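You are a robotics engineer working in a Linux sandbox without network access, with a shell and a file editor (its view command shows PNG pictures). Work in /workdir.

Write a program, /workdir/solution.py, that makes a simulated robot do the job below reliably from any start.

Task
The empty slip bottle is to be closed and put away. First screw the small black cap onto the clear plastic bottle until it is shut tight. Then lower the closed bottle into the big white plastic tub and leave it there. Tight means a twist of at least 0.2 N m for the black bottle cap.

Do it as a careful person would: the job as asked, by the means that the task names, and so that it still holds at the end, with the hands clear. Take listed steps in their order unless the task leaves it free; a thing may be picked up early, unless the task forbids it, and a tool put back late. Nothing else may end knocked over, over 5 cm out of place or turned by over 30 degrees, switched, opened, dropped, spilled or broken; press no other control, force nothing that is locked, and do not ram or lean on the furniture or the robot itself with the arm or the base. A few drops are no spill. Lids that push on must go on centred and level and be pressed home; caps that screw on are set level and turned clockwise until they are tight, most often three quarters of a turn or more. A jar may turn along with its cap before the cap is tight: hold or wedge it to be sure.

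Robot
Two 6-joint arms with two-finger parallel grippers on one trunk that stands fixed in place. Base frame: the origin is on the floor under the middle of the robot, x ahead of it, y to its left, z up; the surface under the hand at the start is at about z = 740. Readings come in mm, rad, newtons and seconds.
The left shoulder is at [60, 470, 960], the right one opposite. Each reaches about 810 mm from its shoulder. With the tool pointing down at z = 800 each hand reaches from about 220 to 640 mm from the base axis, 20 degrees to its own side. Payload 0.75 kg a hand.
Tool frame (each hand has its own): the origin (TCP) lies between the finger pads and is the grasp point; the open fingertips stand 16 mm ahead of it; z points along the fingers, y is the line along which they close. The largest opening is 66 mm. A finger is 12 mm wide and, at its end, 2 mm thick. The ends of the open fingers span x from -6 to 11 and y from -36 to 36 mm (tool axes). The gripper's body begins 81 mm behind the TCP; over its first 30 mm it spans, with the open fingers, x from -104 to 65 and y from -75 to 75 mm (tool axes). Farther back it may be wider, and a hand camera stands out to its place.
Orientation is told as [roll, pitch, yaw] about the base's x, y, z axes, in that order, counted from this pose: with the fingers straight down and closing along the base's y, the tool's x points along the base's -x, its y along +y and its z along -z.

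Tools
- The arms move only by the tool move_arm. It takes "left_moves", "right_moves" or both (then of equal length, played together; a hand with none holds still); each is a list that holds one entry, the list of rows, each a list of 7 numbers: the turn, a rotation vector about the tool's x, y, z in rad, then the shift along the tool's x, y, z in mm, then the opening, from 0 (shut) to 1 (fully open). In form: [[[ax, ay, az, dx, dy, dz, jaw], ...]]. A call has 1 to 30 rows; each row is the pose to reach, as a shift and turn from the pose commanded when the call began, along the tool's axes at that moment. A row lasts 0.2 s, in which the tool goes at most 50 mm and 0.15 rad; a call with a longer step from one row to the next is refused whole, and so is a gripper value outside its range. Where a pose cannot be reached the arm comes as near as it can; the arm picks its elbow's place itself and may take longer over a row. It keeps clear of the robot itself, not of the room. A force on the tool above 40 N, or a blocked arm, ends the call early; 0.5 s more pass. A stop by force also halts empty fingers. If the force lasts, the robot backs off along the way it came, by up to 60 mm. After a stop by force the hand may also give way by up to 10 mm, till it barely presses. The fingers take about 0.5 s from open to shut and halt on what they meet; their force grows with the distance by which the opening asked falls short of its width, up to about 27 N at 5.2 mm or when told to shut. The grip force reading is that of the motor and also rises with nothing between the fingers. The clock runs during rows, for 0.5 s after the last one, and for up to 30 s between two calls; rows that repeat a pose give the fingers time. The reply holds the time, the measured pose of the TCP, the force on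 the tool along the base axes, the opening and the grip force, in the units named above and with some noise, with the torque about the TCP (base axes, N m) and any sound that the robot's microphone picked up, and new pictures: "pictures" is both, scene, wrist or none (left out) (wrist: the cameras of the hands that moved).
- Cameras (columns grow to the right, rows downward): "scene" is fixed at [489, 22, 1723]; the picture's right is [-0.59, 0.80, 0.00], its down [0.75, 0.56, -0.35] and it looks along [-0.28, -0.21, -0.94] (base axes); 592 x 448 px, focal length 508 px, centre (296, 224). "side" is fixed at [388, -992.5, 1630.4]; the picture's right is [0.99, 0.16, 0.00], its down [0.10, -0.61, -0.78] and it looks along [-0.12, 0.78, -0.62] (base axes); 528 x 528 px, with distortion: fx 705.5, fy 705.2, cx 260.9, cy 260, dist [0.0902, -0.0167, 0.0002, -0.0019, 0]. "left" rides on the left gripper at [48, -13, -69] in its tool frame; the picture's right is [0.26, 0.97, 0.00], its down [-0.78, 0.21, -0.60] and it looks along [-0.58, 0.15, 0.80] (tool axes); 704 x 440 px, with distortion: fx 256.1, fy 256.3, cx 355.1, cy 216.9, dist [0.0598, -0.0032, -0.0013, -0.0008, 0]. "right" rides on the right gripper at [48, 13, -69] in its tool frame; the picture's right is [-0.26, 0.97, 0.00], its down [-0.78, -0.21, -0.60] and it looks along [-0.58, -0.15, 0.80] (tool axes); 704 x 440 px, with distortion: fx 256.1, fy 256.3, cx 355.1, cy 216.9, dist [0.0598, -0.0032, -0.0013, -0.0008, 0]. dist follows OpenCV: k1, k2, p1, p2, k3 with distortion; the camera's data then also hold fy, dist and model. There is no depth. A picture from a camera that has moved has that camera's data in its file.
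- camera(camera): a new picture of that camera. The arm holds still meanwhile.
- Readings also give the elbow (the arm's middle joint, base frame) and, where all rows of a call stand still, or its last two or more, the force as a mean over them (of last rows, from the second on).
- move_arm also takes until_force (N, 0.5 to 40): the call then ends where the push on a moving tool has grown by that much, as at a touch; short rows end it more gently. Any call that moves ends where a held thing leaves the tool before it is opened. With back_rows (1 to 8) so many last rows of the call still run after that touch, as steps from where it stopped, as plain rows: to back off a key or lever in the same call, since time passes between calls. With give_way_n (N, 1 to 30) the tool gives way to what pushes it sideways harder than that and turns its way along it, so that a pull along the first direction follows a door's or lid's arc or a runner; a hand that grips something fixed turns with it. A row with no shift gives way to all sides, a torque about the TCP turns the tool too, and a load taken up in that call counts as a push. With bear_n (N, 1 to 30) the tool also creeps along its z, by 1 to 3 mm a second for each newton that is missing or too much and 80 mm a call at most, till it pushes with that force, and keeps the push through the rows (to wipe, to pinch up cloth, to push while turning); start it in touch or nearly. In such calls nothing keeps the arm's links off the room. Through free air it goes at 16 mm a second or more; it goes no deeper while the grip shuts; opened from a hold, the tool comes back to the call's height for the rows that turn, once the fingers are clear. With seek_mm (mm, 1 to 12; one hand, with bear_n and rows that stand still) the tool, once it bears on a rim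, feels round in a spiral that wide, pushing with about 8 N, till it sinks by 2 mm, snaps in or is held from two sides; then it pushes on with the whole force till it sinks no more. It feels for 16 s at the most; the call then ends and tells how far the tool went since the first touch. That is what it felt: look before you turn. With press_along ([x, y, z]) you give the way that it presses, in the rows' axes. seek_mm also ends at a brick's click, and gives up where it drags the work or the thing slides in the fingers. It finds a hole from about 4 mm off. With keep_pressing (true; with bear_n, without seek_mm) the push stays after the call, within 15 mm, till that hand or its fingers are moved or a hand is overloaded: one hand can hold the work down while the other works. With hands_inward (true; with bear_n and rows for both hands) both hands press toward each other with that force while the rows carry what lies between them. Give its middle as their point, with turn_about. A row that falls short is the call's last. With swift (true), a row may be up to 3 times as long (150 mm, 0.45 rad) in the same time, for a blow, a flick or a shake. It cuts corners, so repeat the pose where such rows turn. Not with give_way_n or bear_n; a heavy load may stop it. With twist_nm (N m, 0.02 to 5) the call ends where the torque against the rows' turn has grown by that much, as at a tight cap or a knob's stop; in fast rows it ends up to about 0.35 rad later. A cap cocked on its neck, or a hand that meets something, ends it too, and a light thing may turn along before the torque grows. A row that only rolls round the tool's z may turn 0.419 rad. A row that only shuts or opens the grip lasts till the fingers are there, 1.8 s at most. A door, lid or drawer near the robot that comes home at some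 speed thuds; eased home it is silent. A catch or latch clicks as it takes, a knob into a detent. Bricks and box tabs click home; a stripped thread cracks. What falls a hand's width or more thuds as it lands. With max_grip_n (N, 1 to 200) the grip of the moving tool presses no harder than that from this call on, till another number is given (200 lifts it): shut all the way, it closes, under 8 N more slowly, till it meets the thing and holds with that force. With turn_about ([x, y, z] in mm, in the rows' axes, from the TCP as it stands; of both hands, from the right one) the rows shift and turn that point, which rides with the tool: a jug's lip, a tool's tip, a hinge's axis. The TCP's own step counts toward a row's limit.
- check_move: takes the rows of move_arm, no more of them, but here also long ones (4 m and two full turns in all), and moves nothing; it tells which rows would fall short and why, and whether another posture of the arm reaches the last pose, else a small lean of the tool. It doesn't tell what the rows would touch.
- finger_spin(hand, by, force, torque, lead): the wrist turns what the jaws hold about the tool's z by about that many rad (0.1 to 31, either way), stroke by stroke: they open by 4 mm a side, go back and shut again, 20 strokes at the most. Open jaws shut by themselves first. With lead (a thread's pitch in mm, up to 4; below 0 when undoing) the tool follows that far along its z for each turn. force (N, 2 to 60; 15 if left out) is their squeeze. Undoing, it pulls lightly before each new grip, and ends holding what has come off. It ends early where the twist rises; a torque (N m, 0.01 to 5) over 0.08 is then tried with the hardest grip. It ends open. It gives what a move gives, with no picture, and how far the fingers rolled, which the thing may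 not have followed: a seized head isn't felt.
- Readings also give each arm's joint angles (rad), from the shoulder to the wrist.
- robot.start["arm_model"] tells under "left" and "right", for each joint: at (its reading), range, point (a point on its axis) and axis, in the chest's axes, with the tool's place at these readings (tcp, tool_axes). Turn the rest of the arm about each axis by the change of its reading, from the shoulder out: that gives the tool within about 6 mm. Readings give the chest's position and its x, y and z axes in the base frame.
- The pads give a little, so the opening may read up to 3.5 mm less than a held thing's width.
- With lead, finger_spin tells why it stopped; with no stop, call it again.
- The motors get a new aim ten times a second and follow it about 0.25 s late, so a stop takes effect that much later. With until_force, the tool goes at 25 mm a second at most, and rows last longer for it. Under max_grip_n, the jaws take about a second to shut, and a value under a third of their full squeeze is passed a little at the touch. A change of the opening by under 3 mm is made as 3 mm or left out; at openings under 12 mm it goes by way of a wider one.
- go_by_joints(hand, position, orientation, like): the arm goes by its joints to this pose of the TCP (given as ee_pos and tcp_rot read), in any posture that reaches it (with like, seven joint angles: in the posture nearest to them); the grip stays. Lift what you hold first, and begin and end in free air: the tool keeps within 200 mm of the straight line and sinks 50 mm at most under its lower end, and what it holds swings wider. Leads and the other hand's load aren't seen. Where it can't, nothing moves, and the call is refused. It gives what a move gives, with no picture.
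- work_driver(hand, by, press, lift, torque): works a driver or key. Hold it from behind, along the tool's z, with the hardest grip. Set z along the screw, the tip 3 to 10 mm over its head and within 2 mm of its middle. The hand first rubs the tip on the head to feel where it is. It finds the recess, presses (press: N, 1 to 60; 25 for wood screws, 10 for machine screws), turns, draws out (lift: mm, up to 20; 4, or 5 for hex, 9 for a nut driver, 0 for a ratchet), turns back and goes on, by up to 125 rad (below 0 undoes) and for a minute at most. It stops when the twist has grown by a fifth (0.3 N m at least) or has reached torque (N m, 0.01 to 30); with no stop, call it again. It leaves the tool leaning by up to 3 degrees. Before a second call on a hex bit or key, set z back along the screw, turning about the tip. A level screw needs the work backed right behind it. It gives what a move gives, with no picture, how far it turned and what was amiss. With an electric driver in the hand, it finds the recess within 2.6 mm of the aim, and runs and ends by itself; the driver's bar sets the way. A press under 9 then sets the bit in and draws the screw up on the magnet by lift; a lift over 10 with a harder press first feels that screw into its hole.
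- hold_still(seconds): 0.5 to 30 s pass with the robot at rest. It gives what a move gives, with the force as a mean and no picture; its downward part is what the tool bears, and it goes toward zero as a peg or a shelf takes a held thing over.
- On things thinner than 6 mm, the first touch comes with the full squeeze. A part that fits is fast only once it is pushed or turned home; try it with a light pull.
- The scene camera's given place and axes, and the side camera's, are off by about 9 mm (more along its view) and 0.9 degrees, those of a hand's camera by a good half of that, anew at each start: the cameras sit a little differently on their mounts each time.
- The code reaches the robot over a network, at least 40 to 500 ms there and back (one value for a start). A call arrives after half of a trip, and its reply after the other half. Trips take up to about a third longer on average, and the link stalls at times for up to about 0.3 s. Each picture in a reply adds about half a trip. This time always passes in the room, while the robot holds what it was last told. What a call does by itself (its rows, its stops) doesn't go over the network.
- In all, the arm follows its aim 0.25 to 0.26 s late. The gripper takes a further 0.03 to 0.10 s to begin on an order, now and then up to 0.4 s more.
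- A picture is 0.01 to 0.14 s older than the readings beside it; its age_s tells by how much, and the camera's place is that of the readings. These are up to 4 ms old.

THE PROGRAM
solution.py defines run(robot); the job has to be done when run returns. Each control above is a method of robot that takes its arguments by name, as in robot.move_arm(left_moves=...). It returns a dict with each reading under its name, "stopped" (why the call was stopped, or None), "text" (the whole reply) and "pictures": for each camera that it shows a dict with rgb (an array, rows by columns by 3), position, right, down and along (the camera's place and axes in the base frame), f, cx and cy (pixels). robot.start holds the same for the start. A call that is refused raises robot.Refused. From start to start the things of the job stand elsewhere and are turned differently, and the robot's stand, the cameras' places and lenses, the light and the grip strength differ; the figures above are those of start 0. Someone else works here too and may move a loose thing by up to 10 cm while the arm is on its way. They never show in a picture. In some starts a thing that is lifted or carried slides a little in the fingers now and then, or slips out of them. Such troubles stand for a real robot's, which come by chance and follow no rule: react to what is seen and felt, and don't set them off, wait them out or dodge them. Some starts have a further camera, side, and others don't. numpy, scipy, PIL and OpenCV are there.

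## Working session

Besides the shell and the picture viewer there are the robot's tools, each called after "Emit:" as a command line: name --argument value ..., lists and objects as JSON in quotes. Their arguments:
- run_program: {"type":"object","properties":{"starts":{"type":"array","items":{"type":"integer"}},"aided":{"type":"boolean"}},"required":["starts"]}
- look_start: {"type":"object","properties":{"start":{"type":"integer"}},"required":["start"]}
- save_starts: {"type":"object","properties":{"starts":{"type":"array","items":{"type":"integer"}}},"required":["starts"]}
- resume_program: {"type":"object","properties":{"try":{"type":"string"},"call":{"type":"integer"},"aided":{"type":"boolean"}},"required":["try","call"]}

Start 0 reads:
clock: 0.0
left_ee_pos: [280.6, 74.0, 1091.4]
left_tcp_rot: [0.012, 0.007, -0.002]
left_ft_force: [0.7, -0.5, 0.9]
left_torque: [-0.02, -0.03, 0.03]
left_gripper_width: 66.0
left_grip_force: 0.0
left_joint angles: [1.063, 0.375, 0.0, 0.948, 0.0, 1.833, 1.061]
left_elbow: [140.1, 326.0, 1217.1]
right_ee_pos: [306.4, -178.1, 1119.1]
right_tcp_rot: [-0.009, 0.007, 0.0]
right_ft_force: [0.8, 0.9, -0.3]
right_torque: [-0.01, -0.05, -0.01]
right_gripper_width: 66.0
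right_grip_force: 0.1
right_joint angles: [0.869, 0.11, 0.0, 1.236, 0.0, 1.806, 0.869]
right_elbow: [119.0, -400.0, 1251.9]
chest position: [-0.1, 0.2, 959.8]
chest axes: [[1.0, 0.0, 0.0], [0.0, 1.0, 0.0], [0.0, 0.0, 1.0]]
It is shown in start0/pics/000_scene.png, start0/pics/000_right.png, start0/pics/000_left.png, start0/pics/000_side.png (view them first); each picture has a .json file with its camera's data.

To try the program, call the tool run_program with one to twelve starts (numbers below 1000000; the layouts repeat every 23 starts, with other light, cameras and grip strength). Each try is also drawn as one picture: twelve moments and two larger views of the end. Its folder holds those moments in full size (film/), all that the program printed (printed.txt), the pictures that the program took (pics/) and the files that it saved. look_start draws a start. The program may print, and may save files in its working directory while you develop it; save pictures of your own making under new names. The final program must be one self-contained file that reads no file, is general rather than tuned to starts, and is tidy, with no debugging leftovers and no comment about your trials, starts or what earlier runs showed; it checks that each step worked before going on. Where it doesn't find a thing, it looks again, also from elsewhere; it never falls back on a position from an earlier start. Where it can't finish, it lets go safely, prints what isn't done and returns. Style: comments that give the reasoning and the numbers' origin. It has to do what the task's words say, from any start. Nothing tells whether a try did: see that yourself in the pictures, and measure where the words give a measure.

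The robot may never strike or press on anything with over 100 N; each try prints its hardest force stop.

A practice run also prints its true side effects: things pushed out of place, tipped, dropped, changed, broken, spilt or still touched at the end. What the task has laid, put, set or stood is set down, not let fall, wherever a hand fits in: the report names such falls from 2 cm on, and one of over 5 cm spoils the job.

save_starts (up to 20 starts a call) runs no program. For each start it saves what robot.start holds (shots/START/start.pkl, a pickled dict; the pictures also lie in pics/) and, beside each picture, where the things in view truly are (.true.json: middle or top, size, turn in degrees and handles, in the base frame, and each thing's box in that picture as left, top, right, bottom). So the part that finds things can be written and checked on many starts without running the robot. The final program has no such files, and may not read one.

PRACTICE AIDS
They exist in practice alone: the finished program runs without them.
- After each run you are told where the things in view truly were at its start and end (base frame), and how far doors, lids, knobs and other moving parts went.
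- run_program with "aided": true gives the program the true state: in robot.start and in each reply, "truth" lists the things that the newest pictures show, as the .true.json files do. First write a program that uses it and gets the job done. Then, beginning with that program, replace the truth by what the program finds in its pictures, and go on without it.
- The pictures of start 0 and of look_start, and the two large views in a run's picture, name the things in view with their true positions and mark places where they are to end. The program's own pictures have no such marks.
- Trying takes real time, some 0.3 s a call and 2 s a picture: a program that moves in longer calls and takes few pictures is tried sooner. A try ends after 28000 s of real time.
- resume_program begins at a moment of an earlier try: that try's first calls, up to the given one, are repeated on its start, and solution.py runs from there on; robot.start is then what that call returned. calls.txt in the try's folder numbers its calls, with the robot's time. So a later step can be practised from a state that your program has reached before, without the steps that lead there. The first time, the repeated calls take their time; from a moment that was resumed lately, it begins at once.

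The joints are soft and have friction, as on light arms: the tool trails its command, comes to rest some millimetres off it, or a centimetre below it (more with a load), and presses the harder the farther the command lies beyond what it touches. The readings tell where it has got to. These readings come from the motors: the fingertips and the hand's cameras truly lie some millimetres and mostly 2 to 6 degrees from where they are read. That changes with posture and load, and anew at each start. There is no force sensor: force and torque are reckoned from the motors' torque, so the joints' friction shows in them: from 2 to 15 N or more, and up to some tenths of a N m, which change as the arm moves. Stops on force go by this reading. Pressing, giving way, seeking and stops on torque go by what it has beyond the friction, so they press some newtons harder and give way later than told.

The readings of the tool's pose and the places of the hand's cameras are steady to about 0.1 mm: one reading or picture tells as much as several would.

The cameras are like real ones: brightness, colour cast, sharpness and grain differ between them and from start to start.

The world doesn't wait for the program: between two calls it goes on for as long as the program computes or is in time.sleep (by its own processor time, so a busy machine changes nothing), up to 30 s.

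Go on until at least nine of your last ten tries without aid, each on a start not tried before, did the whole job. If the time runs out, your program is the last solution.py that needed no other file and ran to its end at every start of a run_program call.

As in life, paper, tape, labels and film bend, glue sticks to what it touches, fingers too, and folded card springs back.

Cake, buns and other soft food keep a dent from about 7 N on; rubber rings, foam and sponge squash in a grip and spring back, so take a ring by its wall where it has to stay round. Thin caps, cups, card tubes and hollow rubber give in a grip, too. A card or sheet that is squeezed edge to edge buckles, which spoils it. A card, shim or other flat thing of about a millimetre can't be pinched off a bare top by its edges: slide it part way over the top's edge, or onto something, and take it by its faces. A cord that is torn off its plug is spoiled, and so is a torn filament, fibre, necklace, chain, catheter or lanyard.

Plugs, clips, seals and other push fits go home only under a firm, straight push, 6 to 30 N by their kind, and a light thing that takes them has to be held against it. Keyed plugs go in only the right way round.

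```bash
cd /workdir; ls -laR . | head -50; for f in start0/pics/*.json; do echo $f; cat $f; echo; done; nproc; free -g; python3 -c "import cv2, scipy, numpy; print(cv2.__version__, scipy.__version__, numpy.__version__)"; pip list 2>/dev/null
```

```text
.:
total 16
drwxr-xr-x  4 agent agent 4096 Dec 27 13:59 .
drwxr-xr-x 22 root  root  4096 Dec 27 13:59 ..
drwxr-xr-x  2 agent agent 4096 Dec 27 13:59 pics
drwxr-xr-x  3 agent agent 4096 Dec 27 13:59 start0

./pics:
total 8
drwxr-xr-x 2 agent agent 4096 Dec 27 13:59 .
drwxr-xr-x 4 agent agent 4096 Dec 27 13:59 ..

./start0:
total 12
drwxr-xr-x 3 agent agent 4096 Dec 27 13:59 .
drwxr-xr-x 4 agent agent 4096 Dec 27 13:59 ..
drwxr-xr-x 2 agent agent 4096 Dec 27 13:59 pics

./start0/pics:
total 1556
drwxr-xr-x 2 agent agent   4096 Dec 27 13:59 .
drwxr-xr-x 3 agent agent   4096 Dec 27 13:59 ..
-rw-r--r-- 1 agent agent    274 Jan  1  1970 000_left.json
-rw-r--r-- 1 agent agent 368211 Jan  1  1970 000_left.png
-rw-r--r-- 1 agent agent    277 Jan  1  1970 000_right.json
-rw-r--r-- 1 agent agent 410213 Jan  1  1970 000_right.png
-rw-r--r-- 1 agent agent    195 Jan  1  1970 000_scene.json
-rw-r--r-- 1 agent agent 422550 Jan  1  1970 000_scene.png
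-rw-r--r-- 1 agent agent    275 Jan  1  1970 000_side.json
-rw-r--r-- 1 agent agent 358930 Jan  1  1970 000_side.png
start0/pics/000_left.json
{"position": [232.9, 60.0, 1159.9], "right": [-0.2556, 0.9667, 0.0151], "down": [0.7793, 0.1967, 0.595], "along": [0.5721, 0.1638, -0.8036], "f": 256.1, "cx": 355.1, "cy": 216.9, "fy": 256.3, "dist": [0.0598, -0.0032, -0.0013, -0.0008, 0], "model": "radial", "age_s": 0.049}
start0/pics/000_right.json
{"position": [259.1, -164.4, 1187.9], "right": [0.2547, 0.967, -0.0073], "down": [0.7791, -0.2007, 0.5938], "along": [0.5728, -0.157, -0.8045], "f": 256.1, "cx": 355.1, "cy": 216.9, "fy": 256.3, "dist": [0.0598, -0.0032, -0.0013, -0.0008, 0], "model": "radial", "age_s": 0.045}
start0/pics/000_scene.json
{"position": [489.0, 22.0, 1723.0], "right": [-0.5945, 0.8041, 0.0], "down": [0.7527, 0.5565, -0.3517], "along": [-0.2828, -0.2091, -0.9361], "f": 507.9, "cx": 296.0, "cy": 224.0, "age_s": 0.055}
start0/pics/000_side.json
{"position": [388.0, -992.5, 1630.4], "right": [0.9879, 0.1552, 0.0], "down": [0.0962, -0.6121, -0.7849], "along": [-0.1218, 0.7754, -0.6196], "f": 705.5, "cx": 260.9, "cy": 260.0, "fy": 705.2, "dist": [0.0902, -0.0167, 0.0002, -0.0019, 0], "model": "radial", "age_s": 0.054}
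2
               total        used        free      shared  buff/cache   available
Mem:               3           0           3           0           0           3
Swap:              0           0           0
4.12.0 1.16.1 2.3.5
```

View /workdir/start0/pics/000_scene.png

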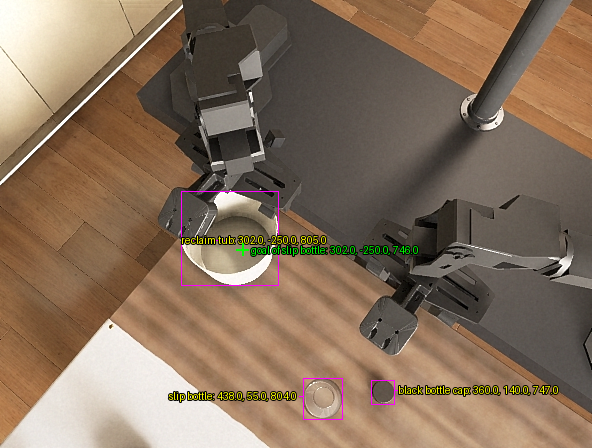

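View /workdir/start0/pics/000_right.png

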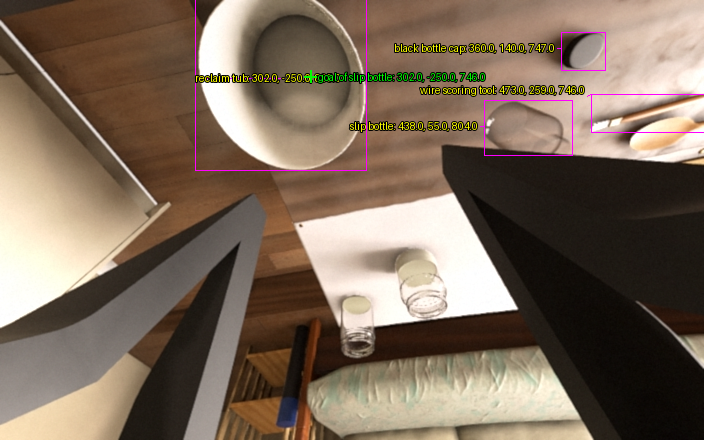

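View /workdir/start0/pics/000_left.png

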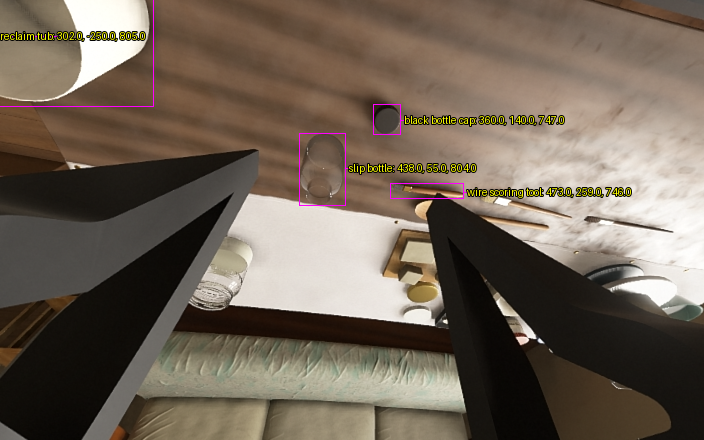

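View /workdir/start0/pics/000_side.png

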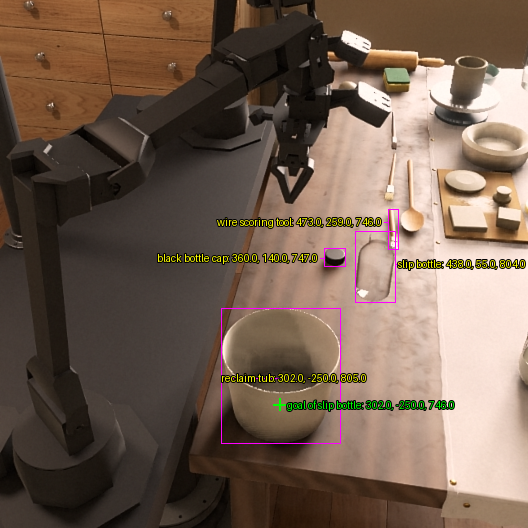

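Emit:
save_starts --starts '[0,1,2,3,4,5,6,7,8,9,10,11,12,13,14,15,16,17,18,19]'

```text
shots/0: start.pkl, pics/000_scene.true.json, pics/000_right.true.json, pics/000_left.true.json, pics/000_side.true.json
shots/1: start.pkl, pics/000_scene.true.json, pics/000_right.true.json, pics/000_left.true.json, pics/000_side.true.json
shots/2: start.pkl, pics/000_scene.true.json, pics/000_right.true.json, pics/000_left.true.json, pics/000_side.true.json
shots/3: start.pkl, pics/000_scene.true.json, pics/000_right.true.json, pics/000_left.true.json, pics/000_side.true.json
shots/4: start.pkl, pics/000_scene.true.json, pics/000_right.true.json, pics/000_left.true.json, pics/000_side.true.json
shots/5: start.pkl, pics/000_scene.true.json, pics/000_right.true.json, pics/000_left.true.json, pics/000_side.true.json
shots/6: start.pkl, pics/000_scene.true.json, pics/000_right.true.json, pics/000_left.true.json, pics/000_side.true.json
shots/7: start.pkl, pics/000_scene.true.json, pics/000_right.true.json, pics/000_left.true.json, pics/000_side.true.json
shots/8: start.pkl, pics/000_scene.true.json, pics/000_right.true.json, pics/000_left.true.json, pics/000_side.true.json
shots/9: start.pkl, pics/000_scene.true.json, pics/000_right.true.json, pics/000_left.true.json, pics/000_side.true.json
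shots/10: start.pkl, pics/000_scene.true.json, pics/000_right.true.json, pics/000_left.true.json, pics/000_side.true.json
shots/11: start.pkl, pics/000_scene.true.json, pics/000_right.true.json, pics/000_left.true.json, pics/000_side.true.json
shots/12: start.pkl, pics/000_scene.true.json, pics/000_right.true.json, pics/000_left.true.json, pics/000_side.true.json
shots/13: start.pkl, pics/000_scene.true.json, pics/000_right.true.json, pics/000_left.true.json, pics/000_side.true.json
shots/14: start.pkl, pics/000_scene.true.json, pics/000_right.true.json, pics/000_left.true.json, pics/000_side.true.json
shots/15: start.pkl, pics/000_scene.true.json, pics/000_right.true.json, pics/000_left.true.json, pics/000_side.true.json
shots/16: start.pkl, pics/000_scene.true.json, pics/000_right.true.json, pics/000_left.true.json, pics/000_side.true.json
shots/17: start.pkl, pics/000_scene.true.json, pics/000_right.true.json, pics/000_left.true.json, pics/000_side.true.json
shots/18: start.pkl, pics/000_scene.true.json, pics/000_right.true.json, pics/000_left.true.json, pics/000_side.true.json
shots/19: start.pkl, pics/000_scene.true.json, pics/000_right.true.json, pics/000_left.true.json, pics/000_side.true.json
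```

Emit:
save_starts --starts '[20,21,22,23,24,25,26,27,28,29,30,31,32,33,34,35,36,37,38,39]'

```text
shots/20: start.pkl, pics/000_scene.true.json, pics/000_right.true.json, pics/000_left.true.json, pics/000_side.true.json
shots/21: start.pkl, pics/000_scene.true.json, pics/000_right.true.json, pics/000_left.true.json, pics/000_side.true.json
shots/22: start.pkl, pics/000_scene.true.json, pics/000_right.true.json, pics/000_left.true.json, pics/000_side.true.json
shots/23: start.pkl, pics/000_scene.true.json, pics/000_right.true.json, pics/000_left.true.json, pics/000_side.true.json
shots/24: start.pkl, pics/000_scene.true.json, pics/000_right.true.json, pics/000_left.true.json, pics/000_side.true.json
shots/25: start.pkl, pics/000_scene.true.json, pics/000_right.true.json, pics/000_left.true.json, pics/000_side.true.json
shots/26: start.pkl, pics/000_scene.true.json, pics/000_right.true.json, pics/000_left.true.json, pics/000_side.true.json
shots/27: start.pkl, pics/000_scene.true.json, pics/000_right.true.json, pics/000_left.true.json, pics/000_side.true.json
shots/28: start.pkl, pics/000_scene.true.json, pics/000_right.true.json, pics/000_left.true.json, pics/000_side.true.json
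shots/29: start.pkl, pics/000_scene.true.json, pics/000_right.true.json, pics/000_left.true.json, pics/000_side.true.json
shots/30: start.pkl, pics/000_scene.true.json, pics/000_right.true.json, pics/000_left.true.json, pics/000_side.true.json
shots/31: start.pkl, pics/000_scene.true.json, pics/000_right.true.json, pics/000_left.true.json, pics/000_side.true.json
shots/32: start.pkl, pics/000_scene.true.json, pics/000_right.true.json, pics/000_left.true.json, pics/000_side.true.json
shots/33: start.pkl, pics/000_scene.true.json, pics/000_right.true.json, pics/000_left.true.json, pics/000_side.true.json
shots/34: start.pkl, pics/000_scene.true.json, pics/000_right.true.json, pics/000_left.true.json, pics/000_side.true.json
shots/35: start.pkl, pics/000_scene.true.json, pics/000_right.true.json, pics/000_left.true.json, pics/000_side.true.json
shots/36: start.pkl, pics/000_scene.true.json, pics/000_right.true.json, pics/000_left.true.json, pics/000_side.true.json
shots/37: start.pkl, pics/000_scene.true.json, pics/000_right.true.json, pics/000_left.true.json, pics/000_side.true.json
shots/38: start.pkl, pics/000_scene.true.json, pics/000_right.true.json, pics/000_left.true.json, pics/000_side.true.json
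shots/39: start.pkl, pics/000_scene.true.json, pics/000_right.true.json, pics/000_left.true.json, pics/000_side.true.json
```

```bash
cd /workdir; ls shots/0 shots/0/pics; cat shots/0/pics/000_right.true.json; echo; python3 -c "
import pickle
d=pickle.load(open('shots/0/start.pkl','rb'))
for k,v in d.items():
    if k!='pictures': print(k, ':', v)
for k,v in d['pictures'].items(): print(k, {a:(b if a!='rgb' else b.shape) for a,b in v.items()})
"
```

```text
shots/0:
pics
start.pkl

shots/0/pics:
000_left.json
000_left.png
000_left.true.json
000_right.json
000_right.png
000_right.true.json
000_scene.json
000_scene.png
000_scene.true.json
000_side.json
000_side.png
000_side.true.json
{"time_s": 0.0, "things": [{"name": "slip bottle", "centre": [438.0, 55.0, 804.0], "size": [66.0, 66.0, 130.0], "yaw": 14.0, "tilt": 0, "foot_top_z": [739.0, 869.0], "box": [484, 100, 572, 155]}, {"name": "reclaim tub", "centre": [302.0, -250.0, 805.0], "size": [176.0, 172.0, 130.0], "yaw": -82.0, "tilt": 0, "foot_top_z": [739.0, 870.0], "box": [195, -14, 366, 170]}, {"name": "black bottle cap", "centre": [360.0, 140.0, 747.0], "size": [40.0, 40.0, 16.0], "yaw": -90.0, "tilt": 0, "foot_top_z": [739.0, 755.0], "box": [561, 32, 605, 70]}, {"name": "wire scoring tool", "centre": [473.0, 259.0, 746.0], "size": [142.0, 14.0, 12.0], "yaw": -86.0, "tilt": 9, "foot_top_z": [738.0, 753.0], "box": [591, 94, 708, 132]}]}
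stopped : None
text : clock: 0.0
left_ee_pos: [280.6, 74.0, 1091.4]
left_tcp_rot: [0.012, 0.007, -0.002]
left_ft_force: [0.7, -0.5, 0.9]
left_torque: [-0.02, -0.03, 0.03]
left_gripper_width: 66.0
left_grip_force: 0.0
left_joint angles: [1.063, 0.375, 0.0, 0.948, 0.0, 1.833, 1.061]
left_elbow: [140.1, 326.0, 1217.1]
right_ee_pos: [306.4, -178.1, 1119.1]
right_tcp_rot: [-0.009, 0.007, 0.0]
right_ft_force: [0.8, 0.9, -0.3]
right_torque: [-0.01, -0.05, -0.01]
right_gripper_width: 66.0
right_grip_force: 0.1
right_joint angles: [0.869, 0.11, 0.0, 1.236, 0.0, 1.806, 0.869]
right_elbow: [119.0, -400.0, 1251.9]
chest position: [-0.1, 0.2, 959.8]
chest axes: [[1.0, 0.0, 0.0], [0.0, 1.0, 0.0], [0.0, 0.0, 1.0]]
clock : 0.0
left_ee_pos : [280.6, 74.0, 1091.4]
left_tcp_rot : [0.012, 0.007, -0.002]
left_ft_force : [0.7, -0.5, 0.9]
left_torque : [-0.02, -0.03, 0.03]
left_gripper_width : 66.0
left_grip_force : 0.0
left_joint angles : [1.063, 0.375, 0.0, 0.948, 0.0, 1.833, 1.061]
left_elbow : [140.1, 326.0, 1217.1]
right_ee_pos : [306.4, -178.1, 1119.1]
right_tcp_rot : [-0.009, 0.007, 0.0]
right_ft_force : [0.8, 0.9, -0.3]
right_torque : [-0.01, -0.05, -0.01]
right_gripper_width : 66.0
right_grip_force : 0.1
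right_joint angles : [0.869, 0.11, 0.0, 1.236, 0.0, 1.806, 0.869]
right_elbow : [119.0, -400.0, 1251.9]
chest position : [-0.1, 0.2, 959.8]
chest axes : [[1.0, 0.0, 0.0], [0.0, 1.0, 0.0], [0.0, 0.0, 1.0]]
arm_model : {'left': {'at': [1.06221, 0.37507, 0.0, 0.94754, 0.00087, 1.83329, 1.06064], 'range': [[-3.05433, 3.05433], [-1.81514, 1.22173], [0.0, 0.0], [0.03491, 3.10669], [-3.05433, 3.05433], [-1.8326, 2.19911], [-3.05433, 3.05433]], 'point': [[60.0, 470.0, -48.0], [60.0, 470.0, 0.0], [60.0, 470.0, 0.0], [140.5, 325.6, 257.3], [234.9, 156.3, 306.5], [282.1, 71.6, 331.0], [281.3, 72.9, 226.3]], 'axis': [[0.0, 0.0, -1.0], [0.8734, 0.4869, 0.0], [0.0, 0.0, 0.0], [0.8734, 0.4869, 0.0], [-0.472, 0.8467, -0.2456], [0.8735, 0.4868, -0.0008], [0.0077, -0.0121, 0.9999]], 'slides': [False, False, False, False, False, False, False], 'tcp': [280.6, 74.0, 131.3], 'tool_axes': [[-1.0, 0.001, 0.0069], [0.0011, 0.9999, 0.0121], [-0.0069, 0.0121, -0.9999]]}, 'right': {'at': [0.8697, 0.10961, 0.0, 1.23587, 0.00052, 1.80711, 0.86848], 'range': [[-3.05433, 3.05433], [-1.81514, 1.22173], [0.0, 0.0], [0.03491, 3.10669], [-3.05433, 3.05433], [-1.8326, 2.19911], [-3.05433, 3.05433]], 'point': [[60.0, -470.0, -48.1], [60.0, -470.0, 0.0], [60.0, -470.0, 0.0], [119.3, -399.7, 291.7], [245.1, -250.7, 336.4], [308.0, -176.3, 358.7], [307.2, -177.1, 254.0]], 'axis': [[0.0, 0.0, 1.0], [-0.7642, 0.645, 0.0], [0.0, 0.0, 0.0], [-0.7642, 0.645, 0.0], [0.6287, 0.7448, 0.2234], [-0.7642, 0.6449, 0.0005], [-0.0075, -0.008, -0.9999]], 'slides': [False, False, False, False, False, False, False], 'tcp': [306.5, -177.9, 159.0], 'tool_axes': [[-1.0, -0.0005, 0.0067], [-0.0006, 1.0, -0.008], [-0.0067, -0.008, -0.9999]]}}
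scene {'position': array([ 489.,   22., 1723.]), 'right': array([-0.5945,  0.8041,  0.    ]), 'down': array([ 0.7527,  0.5565, -0.3517]), 'along': array([-0.2828, -0.2091, -0.9361]), 'f': 507.9, 'cx': 296.0, 'cy': 224.0, 'age_s': 0.055, 'rgb': (448, 592, 3)}
right {'position': array([ 259.1, -164.4, 1187.9]), 'right': array([ 0.2547,  0.967 , -0.0073]), 'down': array([ 0.7791, -0.2007,  0.5938]), 'along': array([ 0.5728, -0.157 , -0.8045]), 'f': 256.1, 'cx': 355.1, 'cy': 216.9, 'fy': 256.3, 'dist': array([ 0.0598, -0.0032, -0.0013, -0.0008,  0.    ]), 'model': 'radial', 'age_s': 0.045, 'rgb': (440, 704, 3)}
left {'position': array([ 232.9,   60. , 1159.9]), 'right': array([-0.2556,  0.9667,  0.0151]), 'down': array([0.7793, 0.1967, 0.595 ]), 'along': array([ 0.5721,  0.1638, -0.8036]), 'f': 256.1, 'cx': 355.1, 'cy': 216.9, 'fy': 256.3, 'dist': array([ 0.0598, -0.0032, -0.0013, -0.0008,  0.    ]), 'model': 'radial', 'age_s': 0.049, 'rgb': (440, 704, 3)}
side {'position': array([ 388. , -992.5, 1630.4]), 'right': array([0.9879, 0.1552, 0.    ]), 'down': array([ 0.0962, -0.6121, -0.7849]), 'along': array([-0.1218,  0.7754, -0.6196]), 'f': 705.5, 'cx': 260.9, 'cy': 260.0, 'fy': 705.2, 'dist': array([ 0.0902, -0.0167,  0.0002, -0.0019,  0.    ]), 'model': 'radial', 'age_s': 0.054, 'rgb': (528, 528, 3)}
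```

```bash
cd /workdir; cat > ls_truth.py <<'E'
import json,glob,pickle,os
for s in range(40):
    d=pickle.load(open(f'shots/{s}/start.pkl','rb'))
    T={}
    for f in glob.glob(f'shots/{s}/pics/*.true.json'):
        for t in json.load(open(f))['things']:
            T[t['name']]=t
    print(s, list(d['pictures']), 'L',d['left_ee_pos'],'R',d['right_ee_pos'], 'chest',d['chest position'], 'scene',d['pictures']['scene']['position'], d['pictures']['scene']['f'])
    for n,t in T.items(): print('    ',n,t['centre'],t['size'],t['yaw'],t['tilt'],t['foot_top_z'])
E
python3 ls_truth.py | head -130
```

```text
0 ['scene', 'right', 'left', 'side'] L [280.6, 74.0, 1091.4] R [306.4, -178.1, 1119.1] chest [-0.1, 0.2, 959.8] scene [ 489.   22. 1723.] 507.9
     slip bottle [438.0, 55.0, 804.0] [66.0, 66.0, 130.0] 14.0 0 [739.0, 869.0]
     reclaim tub [302.0, -250.0, 805.0] [176.0, 172.0, 130.0] -82.0 0 [739.0, 870.0]
     black bottle cap [360.0, 140.0, 747.0] [40.0, 40.0, 16.0] -90.0 0 [739.0, 755.0]
     wire scoring tool [473.0, 259.0, 746.0] [142.0, 14.0, 12.0] -86.0 9 [738.0, 753.0]
1 ['scene', 'right', 'left', 'side'] L [333.8, 118.8, 1056.1] R [319.2, -154.3, 1055.5] chest [-0.1, 0.0, 960.1] scene [  16.7  -61.2 1727.6] 615.4
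     slip bottle [284.0, 92.0, 804.0] [66.0, 66.0, 130.0] 25.0 0 [739.0, 869.0]
     reclaim tub [326.0, -181.0, 805.0] [176.0, 172.0, 130.0] -173.0 0 [739.0, 870.0]
     black bottle cap [360.0, 140.0, 747.0] [40.0, 40.0, 16.0] -90.0 0 [739.0, 755.0]
     wire scoring tool [473.0, 259.0, 746.0] [142.0, 14.0, 12.0] -86.0 9 [738.0, 753.0]
     wooden spoon [512.0, 400.0, 747.0] [299.0, 48.0, 16.0] -89.0 0 [739.0, 755.0]
2 ['scene', 'right', 'left', 'side'] L [339.4, 244.9, 1088.7] R [284.2, -59.8, 1092.9] chest [0.3, 0.0, 959.9] scene [ 538.6   13.6 1717.4] 615.4
     slip bottle [494.0, 180.0, 804.0] [66.0, 66.0, 130.0] -21.0 0 [739.0, 869.0]
     reclaim tub [394.0, -125.0, 805.0] [176.0, 172.0, 130.0] 177.0 0 [739.0, 870.0]
     black bottle cap [360.0, 190.0, 747.0] [40.0, 40.0, 16.0] -90.0 0 [739.0, 755.0]
     wire scoring tool [473.0, 309.0, 746.0] [142.0, 14.0, 12.0] -86.0 9 [738.0, 753.0]
     wooden spoon [512.0, 450.0, 747.0] [299.0, 48.0, 16.0] -89.0 0 [739.0, 755.0]
     slip brush [468.0, 520.0, 746.0] [200.0, 18.0, 12.0] -93.0 2 [737.0, 755.0]
3 ['scene', 'right', 'left', 'side'] L [276.3, 89.7, 1081.9] R [310.7, -170.5, 1107.2] chest [-0.1, 0.1, 959.8] scene [ 516.9   43.  2118.4] 615.4
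     slip bottle [443.0, -17.0, 804.0] [66.0, 66.0, 130.0] -27.0 0 [739.0, 869.0]
     reclaim tub [407.0, -242.0, 805.0] [176.0, 172.0, 130.0] 6.0 0 [739.0, 870.0]
     black bottle cap [360.0, 140.0, 747.0] [40.0, 40.0, 16.0] -90.0 0 [739.0, 755.0]
     wire scoring tool [473.0, 259.0, 746.0] [142.0, 14.0, 12.0] -86.0 9 [738.0, 753.0]
4 ['scene', 'right', 'left', 'side'] L [333.3, 121.6, 1056.2] R [303.5, -182.8, 1111.9] chest [-0.0, 0.0, 960.0] scene [ 392.3   28.3 1770.3] 615.4
     slip bottle [384.0, 29.0, 804.0] [66.0, 66.0, 130.0] -80.0 0 [739.0, 869.0]
     reclaim tub [405.0, -182.0, 805.0] [176.0, 172.0, 130.0] 145.0 0 [739.0, 870.0]
     black bottle cap [360.0, 140.0, 747.0] [40.0, 40.0, 16.0] -90.0 0 [739.0, 755.0]
     wire scoring tool [473.0, 259.0, 746.0] [142.0, 14.0, 12.0] -86.0 9 [738.0, 753.0]
     wooden spoon [512.0, 400.0, 747.0] [299.0, 48.0, 16.0] -89.0 0 [739.0, 755.0]
5 ['scene', 'right', 'left', 'side'] L [396.4, 470.9, 1072.6] R [383.1, -375.7, 1077.6] chest [-0.1, 0.2, 959.9] scene [ 391.7 -221.6 1884.1] 615.4
     slip bottle [258.0, -48.0, 804.0] [66.0, 66.0, 130.0] 23.0 0 [739.0, 869.0]
     reclaim tub [291.0, -311.0, 805.0] [176.0, 172.0, 130.0] 14.0 0 [739.0, 870.0]
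     slip brush [418.0, 420.0, 746.0] [200.0, 18.0, 12.0] -93.0 2 [737.0, 755.0]
     wooden spoon [462.0, 350.0, 747.0] [299.0, 48.0, 16.0] -89.0 0 [739.0, 755.0]
     black engobe brush [418.0, 650.0, 746.0] [190.0, 12.0, 12.0] -88.0 2 [737.0, 755.0]
     clay lid [582.0, 405.0, 756.0] [92.0, 92.0, 15.0] -90.0 0 [749.0, 764.0]
     wire scoring tool [423.0, 209.0, 746.0] [142.0, 14.0, 12.0] -86.0 9 [738.0, 753.0]
     plywood work board [612.0, 335.0, 744.0] [270.0, 170.0, 9.0] -88.0 0 [740.0, 749.0]
     plaster dish [662.0, 565.0, 765.0] [166.0, 162.0, 50.0] -90.0 0 [740.0, 790.0]
     large clay slab [578.0, 255.0, 756.0] [80.0, 70.0, 14.0] -85.0 0 [749.0, 763.0]
     clay knob [658.0, 350.0, 762.0] [40.0, 40.0, 27.0] -90.0 0 [749.0, 776.0]
     clay beaker [595.0, 775.0, 842.0] [80.0, 80.0, 85.0] -90.0 0 [800.0, 885.0]
6 ['scene', 'right', 'left', 'side'] L [287.4, 42.4, 1054.8] R [306.3, -178.1, 1119.1] chest [0.1, 0.1, 960.0] scene [ 545.5  -88.2 2169.2] 615.4
     slip bottle [354.0, -43.0, 804.0] [66.0, 66.0, 130.0] 115.0 0 [739.0, 869.0]
     reclaim tub [531.0, -218.0, 805.0] [176.0, 172.0, 130.0] 73.0 0 [739.0, 871.0]
     black bottle cap [360.0, 140.0, 747.0] [40.0, 40.0, 16.0] -90.0 0 [739.0, 755.0]
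     wire scoring tool [473.0, 259.0, 746.0] [142.0, 14.0, 12.0] -86.0 9 [738.0, 753.0]
7 ['scene', 'right', 'left', 'side'] L [282.6, 65.1, 1055.1] R [315.6, -275.0, 1124.9] chest [-0.1, 0.1, 960.0] scene [ 329.2 -207.4 1852.4] 615.4
     slip bottle [350.0, -14.0, 804.0] [66.0, 66.0, 130.0] 127.0 0 [739.0, 869.0]
     reclaim tub [523.0, -326.0, 805.0] [176.0, 172.0, 130.0] -73.0 0 [739.0, 871.0]
     black bottle cap [360.0, 90.0, 747.0] [40.0, 40.0, 16.0] -90.0 0 [739.0, 755.0]
     wire scoring tool [473.0, 209.0, 746.0] [142.0, 14.0, 12.0] -86.0 9 [738.0, 753.0]
8 ['scene', 'right', 'left', 'side'] L [280.8, 73.0, 1054.6] R [360.7, -212.9, 1057.1] chest [0.0, -0.2, 959.9] scene [ 420.    41.1 1770.5] 615.4
     slip bottle [391.0, -11.0, 804.0] [66.0, 66.0, 130.0] -179.0 0 [739.0, 869.0]
     reclaim tub [410.0, -251.0, 805.0] [176.0, 172.0, 130.0] -44.0 0 [739.0, 870.0]
     black bottle cap [410.0, 90.0, 747.0] [40.0, 40.0, 16.0] -90.0 0 [739.0, 755.0]
     wire scoring tool [523.0, 209.0, 746.0] [142.0, 14.0, 12.0] -86.0 9 [738.0, 753.0]
9 ['scene', 'right', 'left', 'side'] L [311.5, 168.0, 1056.1] R [329.9, -130.0, 1055.0] chest [-0.0, -0.0, 959.9] scene [ 318.8   14.3 1774.2] 615.4
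     slip bottle [285.0, 96.0, 804.0] [66.0, 66.0, 130.0] -1.0 0 [739.0, 869.0]
     reclaim tub [414.0, -137.0, 805.0] [176.0, 172.0, 130.0] -96.0 0 [739.0, 870.0]
     black bottle cap [360.0, 140.0, 747.0] [40.0, 40.0, 16.0] -90.0 0 [739.0, 755.0]
     wire scoring tool [473.0, 259.0, 746.0] [142.0, 14.0, 12.0] -86.0 9 [738.0, 753.0]
     wooden spoon [512.0, 400.0, 747.0] [299.0, 48.0, 16.0] -89.0 0 [739.0, 755.0]
10 ['scene', 'right', 'left', 'side'] L [303.1, 184.3, 1126.5] R [272.9, -97.3, 1056.0] chest [0.1, 0.2, 959.9] scene [ 385.7   31.6 1775. ] 547.0
     slip bottle [484.0, 96.0, 804.0] [66.0, 66.0, 130.0] -75.0 0 [739.0, 869.0]
     reclaim tub [491.0, -126.0, 805.0] [176.0, 172.0, 130.0] -3.0 0 [739.0, 870.0]
     black bottle cap [360.0, 190.0, 747.0] [40.0, 40.0, 16.0] -90.0 0 [739.0, 755.0]
     wire scoring tool [473.0, 309.0, 746.0] [142.0, 14.0, 12.0] -86.0 9 [738.0, 753.0]
11 ['scene', 'right', 'left', 'side'] L [332.3, 123.5, 1055.2] R [354.5, -221.0, 1056.2] chest [-0.1, 0.1, 959.9] scene [ 179.    13.2 1818.3] 501.0
     slip bottle [288.0, 7.0, 804.0] [66.0, 66.0, 130.0] -59.0 0 [739.0, 869.0]
     reclaim tub [453.0, -212.0, 805.0] [176.0, 172.0, 130.0] -125.0 0 [739.0, 870.0]
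     black bottle cap [360.0, 140.0, 747.0] [40.0, 40.0, 16.0] -90.0 0 [739.0, 755.0]
     wire scoring tool [473.0, 259.0, 746.0] [142.0, 14.0, 12.0] -86.0 9 [738.0, 753.0]
     wooden spoon [512.0, 400.0, 747.0] [299.0, 48.0, 16.0] -89.0 0 [739.0, 755.0]
12 ['scene', 'right', 'left', 'side'] L [280.7, 72.8, 1055.3] R [317.3, -158.3, 1056.1] chest [-0.2, 0.1, 960.0] scene [ 461.8  -31.7 1789.8] 615.4
     slip bottle [498.0, -19.0, 804.0] [66.0, 66.0, 130.0] -26.0 0 [739.0, 869.0]
     reclaim tub [463.0, -208.0, 805.0] [176.0, 172.0, 130.0] -42.0 0 [739.0, 870.0]
     black bottle cap [410.0, 140.0, 747.0] [40.0, 40.0, 16.0] -90.0 0 [739.0, 755.0]
     wire scoring tool [523.0, 259.0, 746.0] [142.0, 14.0, 12.0] -86.0 9 [738.0, 753.0]
13 ['scene', 'right', 'left', 'side'] L [342.8, 239.6, 1085.1] R [286.3, -44.4, 1055.0] chest [-0.1, 0.1, 959.9] scene [ 151.   115.7 2072.2] 615.4
     slip bottle [400.0, 170.0, 804.0] [66.0, 66.0, 130.0] -137.0 0 [739.0, 869.0]
     reclaim tub [276.0, -25.0, 805.0] [176.0, 172.0, 130.0] 28.0 0 [739.0, 870.0]
     black bottle cap [310.0, 190.0, 747.0] [40.0, 40.0, 16.0] -90.0 0 [739.0, 755.0]
     wire scoring tool [423.0, 309.0, 746.0] [142.0, 14.0, 12.0] -86.0 9 [738.0, 753.0]
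     wooden spoon [462.0, 450.0, 747.0] [299.0, 48.0, 16.0] -89.0 0 [739.0, 755.0]
     large clay slab [578.0, 355.0, 756.0] [80.0, 70.0, 14.0] -85.0 0 [749.0, 763.0]
     slip brush [418.0, 520.0, 746.0] [200.0, 18.0, 12.0] -93.0 2 [737.0, 755.0]
14 ['scene', 'right', 'left', 'side'] L [267.6, 113.2, 1105.6] R [266.1, -116.4, 1083.1] chest [0.1, -0.1, 960.0] scene [ 405.3   58.7 1793.7] 615.4
     slip bottle [266.0, 109.0, 804.0] [66.0, 66.0, 130.0] 164.0 0 [739.0, 869.0]
     reclaim tub [419.0, -183.0, 805.0] [176.0, 172.0, 130.0] -77.0 0 [739.0, 870.0]
     black bottle cap [310.0, 190.0, 747.0] [40.0, 40.0, 16.0] -90.0 0 [739.0, 755.0]
     wire scoring tool [423.0, 309.0, 746.0] [142.0, 14.0, 12.0] -86.0 9 [738.0, 753.0]
15 ['scene', 'right', 'left', 'side'] L [289.2, 24.5, 1054.6] R [289.6, -302.2, 1114.9] chest [-0.1, -0.1, 960.1] scene [ 337.4 -176.1 1800. ] 549.7
     slip bottle [414.0, -69.0, 804.0] [66.0, 66.0, 130.0] -157.0 0 [739.0, 869.0]
     reclaim tub [362.0, -314.0, 805.0] [176.0, 172.0, 130.0] -98.0 0 [739.0, 870.0]
     black bottle cap [410.0, 90.0, 747.0] [40.0, 40.0, 16.0] -90.0 0 [739.0, 755.0]
     wire scoring tool [523.0, 209.0, 746.0] [142.0, 14.0, 12.0] -86.0 9 [738.0, 753.0]
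16 ['scene', 'right', 'left', 'side'] L [327.8, 136.0, 1055.2] R [261.1, -126.7, 1110.4] chest [0.2, -0.0, 959.9] scene [ 546.7   -2.  1778.1] 615.4
     slip bottle [352.0, -24.0, 804.0] [66.0, 66.0, 130.0] -86.0 0 [739.0, 869.0]
     reclaim tub [524.0, -160.0, 805.0] [176.0, 172.0, 130.0] 172.0 0 [739.0, 871.0]
     black bottle cap [360.0, 140.0, 747.0] [40.0, 40.0, 16.0] -90.0 0 [739.0, 755.0]
     wire scoring tool [473.0, 259.0, 746.0] [142.0, 14.0, 12.0] -86.0 9 [738.0, 753.0]
     wooden spoon [512.0, 400.0, 747.0] [299.0, 48.0, 16.0] -89.0 0 [739.0, 755.0]
17 ['scene', 'right', 'left', 'side'] L [286.4, 45.1, 1055.0] R [290.6, -203.8, 1144.5] chest [0.1, -0.1, 960.1] scene [ 453.2 -291.2 2165.9] 613.8
     slip bottle [425.0, -44.0, 804.0] [66.0, 66.0, 130.0] 15.0 0 [739.0, 869.0]
     reclaim tub [486.0, -288.0, 805.0] [176.0, 172.0, 130.0] 98.0 0 [739.0, 871.0]
     black bottle cap [310.0, 90.0, 747.0] [40.0, 40.0, 16.0] -90.0 0 [739.0, 755.0]
     wire scoring tool [423.0, 209.0, 746.0] [142.0, 14.0, 12.0] -86.0 9 [738.0, 753.0]
18 ['scene', 'right', 'left', 'side'] L [283.9, 61.2, 1084.9] R [311.8, -167.5, 1057.0] chest [0.1, -0.2, 959.9] scene [ 461.6   46.3 1729.9] 578.9
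     slip bottle [304.0, 11.0, 804.0] [66.0, 66.0, 130.0] 85.0 0 [739.0, 869.0]
     reclaim tub [320.0, -218.0, 805.0] [176.0, 172.0, 130.0] -88.0 0 [739.0, 870.0]
     black bottle cap [360.0, 140.0, 747.0] [40.0, 40.0, 16.0] -90.0 0 [739.0, 755.0]
     wire scoring tool [473.0, 259.0, 746.0] [142.0, 14.0, 12.0] -86.0 9 [738.0, 753.0]
19 ['scene', 'right', 'left', 'side'] L [268.0, 111.6, 1107.1] R [279.5, -77.0, 1055.4] chest [-0.0, -0.1, 960.1] scene [ 468.5  196.7 1690.6] 489.1
     slip bottle [494.0, 100.0, 804.0] [66.0, 66.0, 130.0] -122.0 0 [739.0, 869.0]
     reclaim tub [303.0, -110.0, 805.0] [176.0, 172.0, 130.0] 137.0 0 [739.0, 870.0]
     black bottle cap [360.0, 190.0, 747.0] [40.0, 40.0, 16.0] -90.0 0 [739.0, 755.0]
20 ['scene', 'right', 'left', 'side'] L [277.6, 85.1, 1096.6] R [315.3, -161.2, 1056.2] chest [-0.0, 0.0, 960.0] scene [ 425.6   88.5 2094.2] 615.4
     slip bottle [321.0, 29.0, 804.0] [66.0, 66.0, 130.0] -65.0 0 [739.0, 869.0]
     reclaim tub [370.0, -149.0, 805.0] [176.0, 172.0, 130.0] -22.0 0 [739.0, 870.0]
     black bottle cap [360.0, 140.0, 747.0] [40.0, 40.0, 16.0] -90.0 0 [739.0, 755.0]
     wire scoring tool [473.0, 259.0, 746.0] [142.0, 14.0, 12.0] -86.0 9 [738.0, 753.0]
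21 ['scene', 'right', 'left', 'side'] L [323.3, 145.3, 1055.6] R [275.5, -91.3, 1054.7] chest [-0.0, -0.2, 959.7] scene [ 536.5  -12.3 1768.7] 615.4
     slip bottle [440.0, 135.0, 804.0] [66.0, 66.0, 130.0] 100.0 0 [739.0, 869.0]
     reclaim tub [448.0, -145.0, 805.0] [176.0, 172.0, 130.0] -115.0 0 [739.0, 871.0]
     black bottle cap [310.0, 190.0, 747.0] [40.0, 40.0, 16.0] -90.0 0 [739.0, 755.0]
     wire scoring tool [423.0, 309.0, 746.0] [142.0, 14.0, 12.0] -86.0 9 [738.0, 753.0]
     wooden spoon [462.0, 450.0, 747.0] [299.0, 48.0, 16.0] -89.0 0 [739.0, 755.0]
     large clay slab [578.0, 355.0, 756.0] [80.0, 70.0, 14.0] -85.0 0 [749.0, 763.0]
22 ['scene', 'right', 'left', 'side'] L [332.5, 123.4, 1054.6] R [298.8, -190.3, 1108.7] chest [-0.0, 0.1, 960.0] scene [ 472.   206.  2120.3] 615.4
```

```bash
cd /workdir; cat > mont.py <<'E'
import sys,pickle,cv2,numpy as np
cam=sys.argv[1]; ss=eval(sys.argv[2]); cols=int(sys.argv[3]); sc=float(sys.argv[4])
ims=[]
for s in ss:
    d=pickle.load(open(f'shots/{s}/start.pkl','rb'))
    im=d['pictures'][cam]['rgb'][:,:,::-1].copy()
    im=cv2.resize(im,None,fx=sc,fy=sc,interpolation=cv2.INTER_AREA)
    cv2.putText(im,str(s),(5,20),0,0.7,(0,255,0),2)
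    ims.append(im)
H=max(i.shape[0] for i in ims);W=max(i.shape[1] for i in ims)
rows=(len(ims)+cols-1)//cols
M=np.zeros((rows*H,cols*W,3),np.uint8)
for k,i in enumerate(ims): M[k//cols*H:k//cols*H+i.shape[0],k%cols*W:k%cols*W+i.shape[1]]=i
cv2.imwrite(sys.argv[5],M)
E
mkdir -p v; python3 mont.py scene "range(1,13)" 4 0.8 v/scene_a.png; python3 mont.py left "range(1,13)" 3 0.85 v/left_a.png; python3 - <<'E'
import pickle
for s in range(40):
    d=pickle.load(open(f'/workdir/shots/{s}/start.pkl','rb'))
    print(s, [(k,p['rgb'].shape[:2],p['f']) for k,p in d['pictures'].items()], d['pictures']['side']['position'] if 'side' in d['pictures'] else None)
E
```

```text
0 [('scene', (448, 592), 507.9), ('right', (440, 704), 256.1), ('left', (440, 704), 256.1), ('side', (528, 528), 705.5)] [ 388.  -992.5 1630.4]
1 [('scene', (448, 592), 615.4), ('right', (440, 704), 256.1), ('left', (440, 704), 256.1), ('side', (528, 528), 705.5)] [ 985.   472.5 1608.1]
2 [('scene', (448, 592), 615.4), ('right', (440, 704), 256.1), ('left', (440, 704), 256.1), ('side', (528, 528), 705.5)] [1036.  -524.2 1640. ]
3 [('scene', (448, 592), 615.4), ('right', (440, 704), 256.1), ('left', (440, 704), 256.1), ('side', (528, 528), 705.5)] [ 946.5  525.4 1737.2]
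4 [('scene', (448, 592), 615.4), ('right', (440, 704), 256.1), ('left', (440, 704), 256.1), ('side', (528, 528), 535.2)] [ 839.8  356.3 1395.2]
5 [('scene', (448, 592), 615.4), ('right', (440, 704), 256.1), ('left', (440, 704), 256.1), ('side', (528, 528), 612.5)] [ 906.3  332.1 2040. ]
6 [('scene', (448, 592), 615.4), ('right', (440, 704), 256.1), ('left', (440, 704), 256.1), ('side', (528, 528), 493.3)] [ 719.1  313.  1653.9]
7 [('scene', (448, 592), 615.4), ('right', (440, 704), 256.1), ('left', (440, 704), 256.1), ('side', (528, 528), 475.8)] [ 748.9  473.6 1467.7]
8 [('scene', (448, 592), 615.4), ('right', (440, 704), 256.1), ('left', (440, 704), 256.1), ('side', (528, 528), 601.9)] [ 872.1 -442.7 1480.3]
9 [('scene', (448, 592), 615.4), ('right', (440, 704), 256.1), ('left', (440, 704), 256.1), ('side', (528, 528), 666.1)] [ 911.1 -171.1 1418. ]
10 [('scene', (448, 592), 547.0), ('right', (440, 704), 256.1), ('left', (440, 704), 256.1), ('side', (528, 528), 623.7)] [ 942.4 -315.2 1395.9]
11 [('scene', (448, 592), 501.0), ('right', (440, 704), 256.1), ('left', (440, 704), 256.1), ('side', (528, 528), 705.5)] [ 866.  -516.1 1944.5]
12 [('scene', (448, 592), 615.4), ('right', (440, 704), 256.1), ('left', (440, 704), 256.1), ('side', (528, 528), 705.5)] [1086.2 -366.1 1849. ]
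13 [('scene', (448, 592), 615.4), ('right', (440, 704), 256.1), ('left', (440, 704), 256.1), ('side', (528, 528), 639.5)] [ 735.     7.2 1532.3]
14 [('scene', (448, 592), 615.4), ('right', (440, 704), 256.1), ('left', (440, 704), 256.1), ('side', (528, 528), 705.5)] [1101.1  506.  1592.2]
15 [('scene', (448, 592), 549.7), ('right', (440, 704), 256.1), ('left', (440, 704), 256.1), ('side', (528, 528), 705.5)] [1206.5  121.6 1662.8]
16 [('scene', (448, 592), 615.4), ('right', (440, 704), 256.1), ('left', (440, 704), 256.1), ('side', (528, 528), 705.5)] [ 782.7  549.4 1893.2]
17 [('scene', (448, 592), 613.8), ('right', (440, 704), 256.1), ('left', (440, 704), 256.1), ('side', (528, 528), 705.5)] [ 978.7 -471.9 1923.2]
18 [('scene', (448, 592), 578.9), ('right', (440, 704), 256.1), ('left', (440, 704), 256.1), ('side', (528, 528), 705.5)] [-123.  -413.9 1583.7]
19 [('scene', (448, 592), 489.1), ('right', (440, 704), 256.1), ('left', (440, 704), 256.1), ('side', (528, 528), 606.9)] [ 252.8 -580.3 1489.3]
20 [('scene', (448, 592), 615.4), ('right', (440, 704), 256.1), ('left', (440, 704), 256.1), ('side', (528, 528), 596.4)] [ 688.2 -405.5 1535. ]
21 [('scene', (448, 592), 615.4), ('right', (440, 704), 256.1), ('left', (440, 704), 256.1), ('side', (528, 528), 705.5)] [ 895.  -644.3 1783.2]
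22 [('scene', (448, 592), 615.4), ('right', (440, 704), 256.1), ('left', (440, 704), 256.1), ('side', (528, 528), 641.4)] [ 606.3 -673.8 1434.6]
23 [('scene', (448, 592), 615.4), ('right', (440, 704), 256.1), ('left', (440, 704), 256.1), ('side', (528, 528), 571.9)] [ 693.9  383.8 1426. ]
24 [('scene', (448, 592), 615.4), ('right', (440, 704), 256.1), ('left', (440, 704), 256.1), ('side', (528, 528), 705.5)] [ 851.1  591.4 1642.8]
25 [('scene', (448, 592), 492.5), ('right', (440, 704), 256.1), ('left', (440, 704), 256.1), ('side', (528, 528), 705.5)] [1173.6 -365.4 1599.6]
26 [('scene', (448, 592), 615.4), ('right', (440, 704), 256.1), ('left', (440, 704), 256.1), ('side', (528, 528), 705.5)] [ 266.7 -737.2 1428.3]
27 [('scene', (448, 592), 615.4), ('right', (440, 704), 256.1), ('left', (440, 704), 256.1), ('side', (528, 528), 536.3)] [ 847.7  340.  1401.7]
28 [('scene', (448, 592), 615.4), ('right', (440, 704), 256.1), ('left', (440, 704), 256.1), ('side', (528, 528), 402.3)] [ 876.5  296.8 1603.7]
29 [('scene', (448, 592), 615.4), ('right', (440, 704), 256.1), ('left', (440, 704), 256.1), ('side', (528, 528), 555.4)] [ 895.6 -375.7 1569.4]
30 [('scene', (448, 592), 588.2), ('right', (440, 704), 256.1), ('left', (440, 704), 256.1), ('side', (528, 528), 475.4)] [ 922.1  160.  1584.3]
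31 [('scene', (448, 592), 615.4), ('right', (440, 704), 256.1), ('left', (440, 704), 256.1), ('side', (528, 528), 559.4)] [ 660.7  333.2 1567.5]
32 [('scene', (448, 592), 521.1), ('right', (440, 704), 256.1), ('left', (440, 704), 256.1), ('side', (528, 528), 705.5)] [ 457.4 -678.6 1394.8]
33 [('scene', (448, 592), 615.4), ('right', (440, 704), 256.1), ('left', (440, 704), 256.1), ('side', (528, 528), 639.6)] [ 885.1 -361.4 1438.1]
34 [('scene', (448, 592), 615.4), ('right', (440, 704), 256.1), ('left', (440, 704), 256.1), ('side', (528, 528), 509.1)] [ 797.4  336.6 1533.6]
35 [('scene', (448, 592), 615.4), ('right', (440, 704), 256.1), ('left', (440, 704), 256.1), ('side', (528, 528), 521.7)] [ 880.6  294.  1489.7]
36 [('scene', (448, 592), 615.4), ('right', (440, 704), 256.1), ('left', (440, 704), 256.1), ('side', (528, 528), 672.7)] [ 864.5   76.4 1368.5]
37 [('scene', (448, 592), 449.7), ('right', (440, 704), 256.1), ('left', (440, 704), 256.1), ('side', (528, 528), 617.2)] [ 658.8 -635.  1401.6]
38 [('scene', (448, 592), 615.4), ('right', (440, 704), 256.1), ('left', (440, 704), 256.1), ('side', (528, 528), 606.1)] [ 830.9 -179.  1593.8]
39 [('scene', (448, 592), 615.4), ('right', (440, 704), 256.1), ('left', (440, 704), 256.1), ('side', (528, 528), 523.3)] [ 682.6  395.  1589.7]
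```

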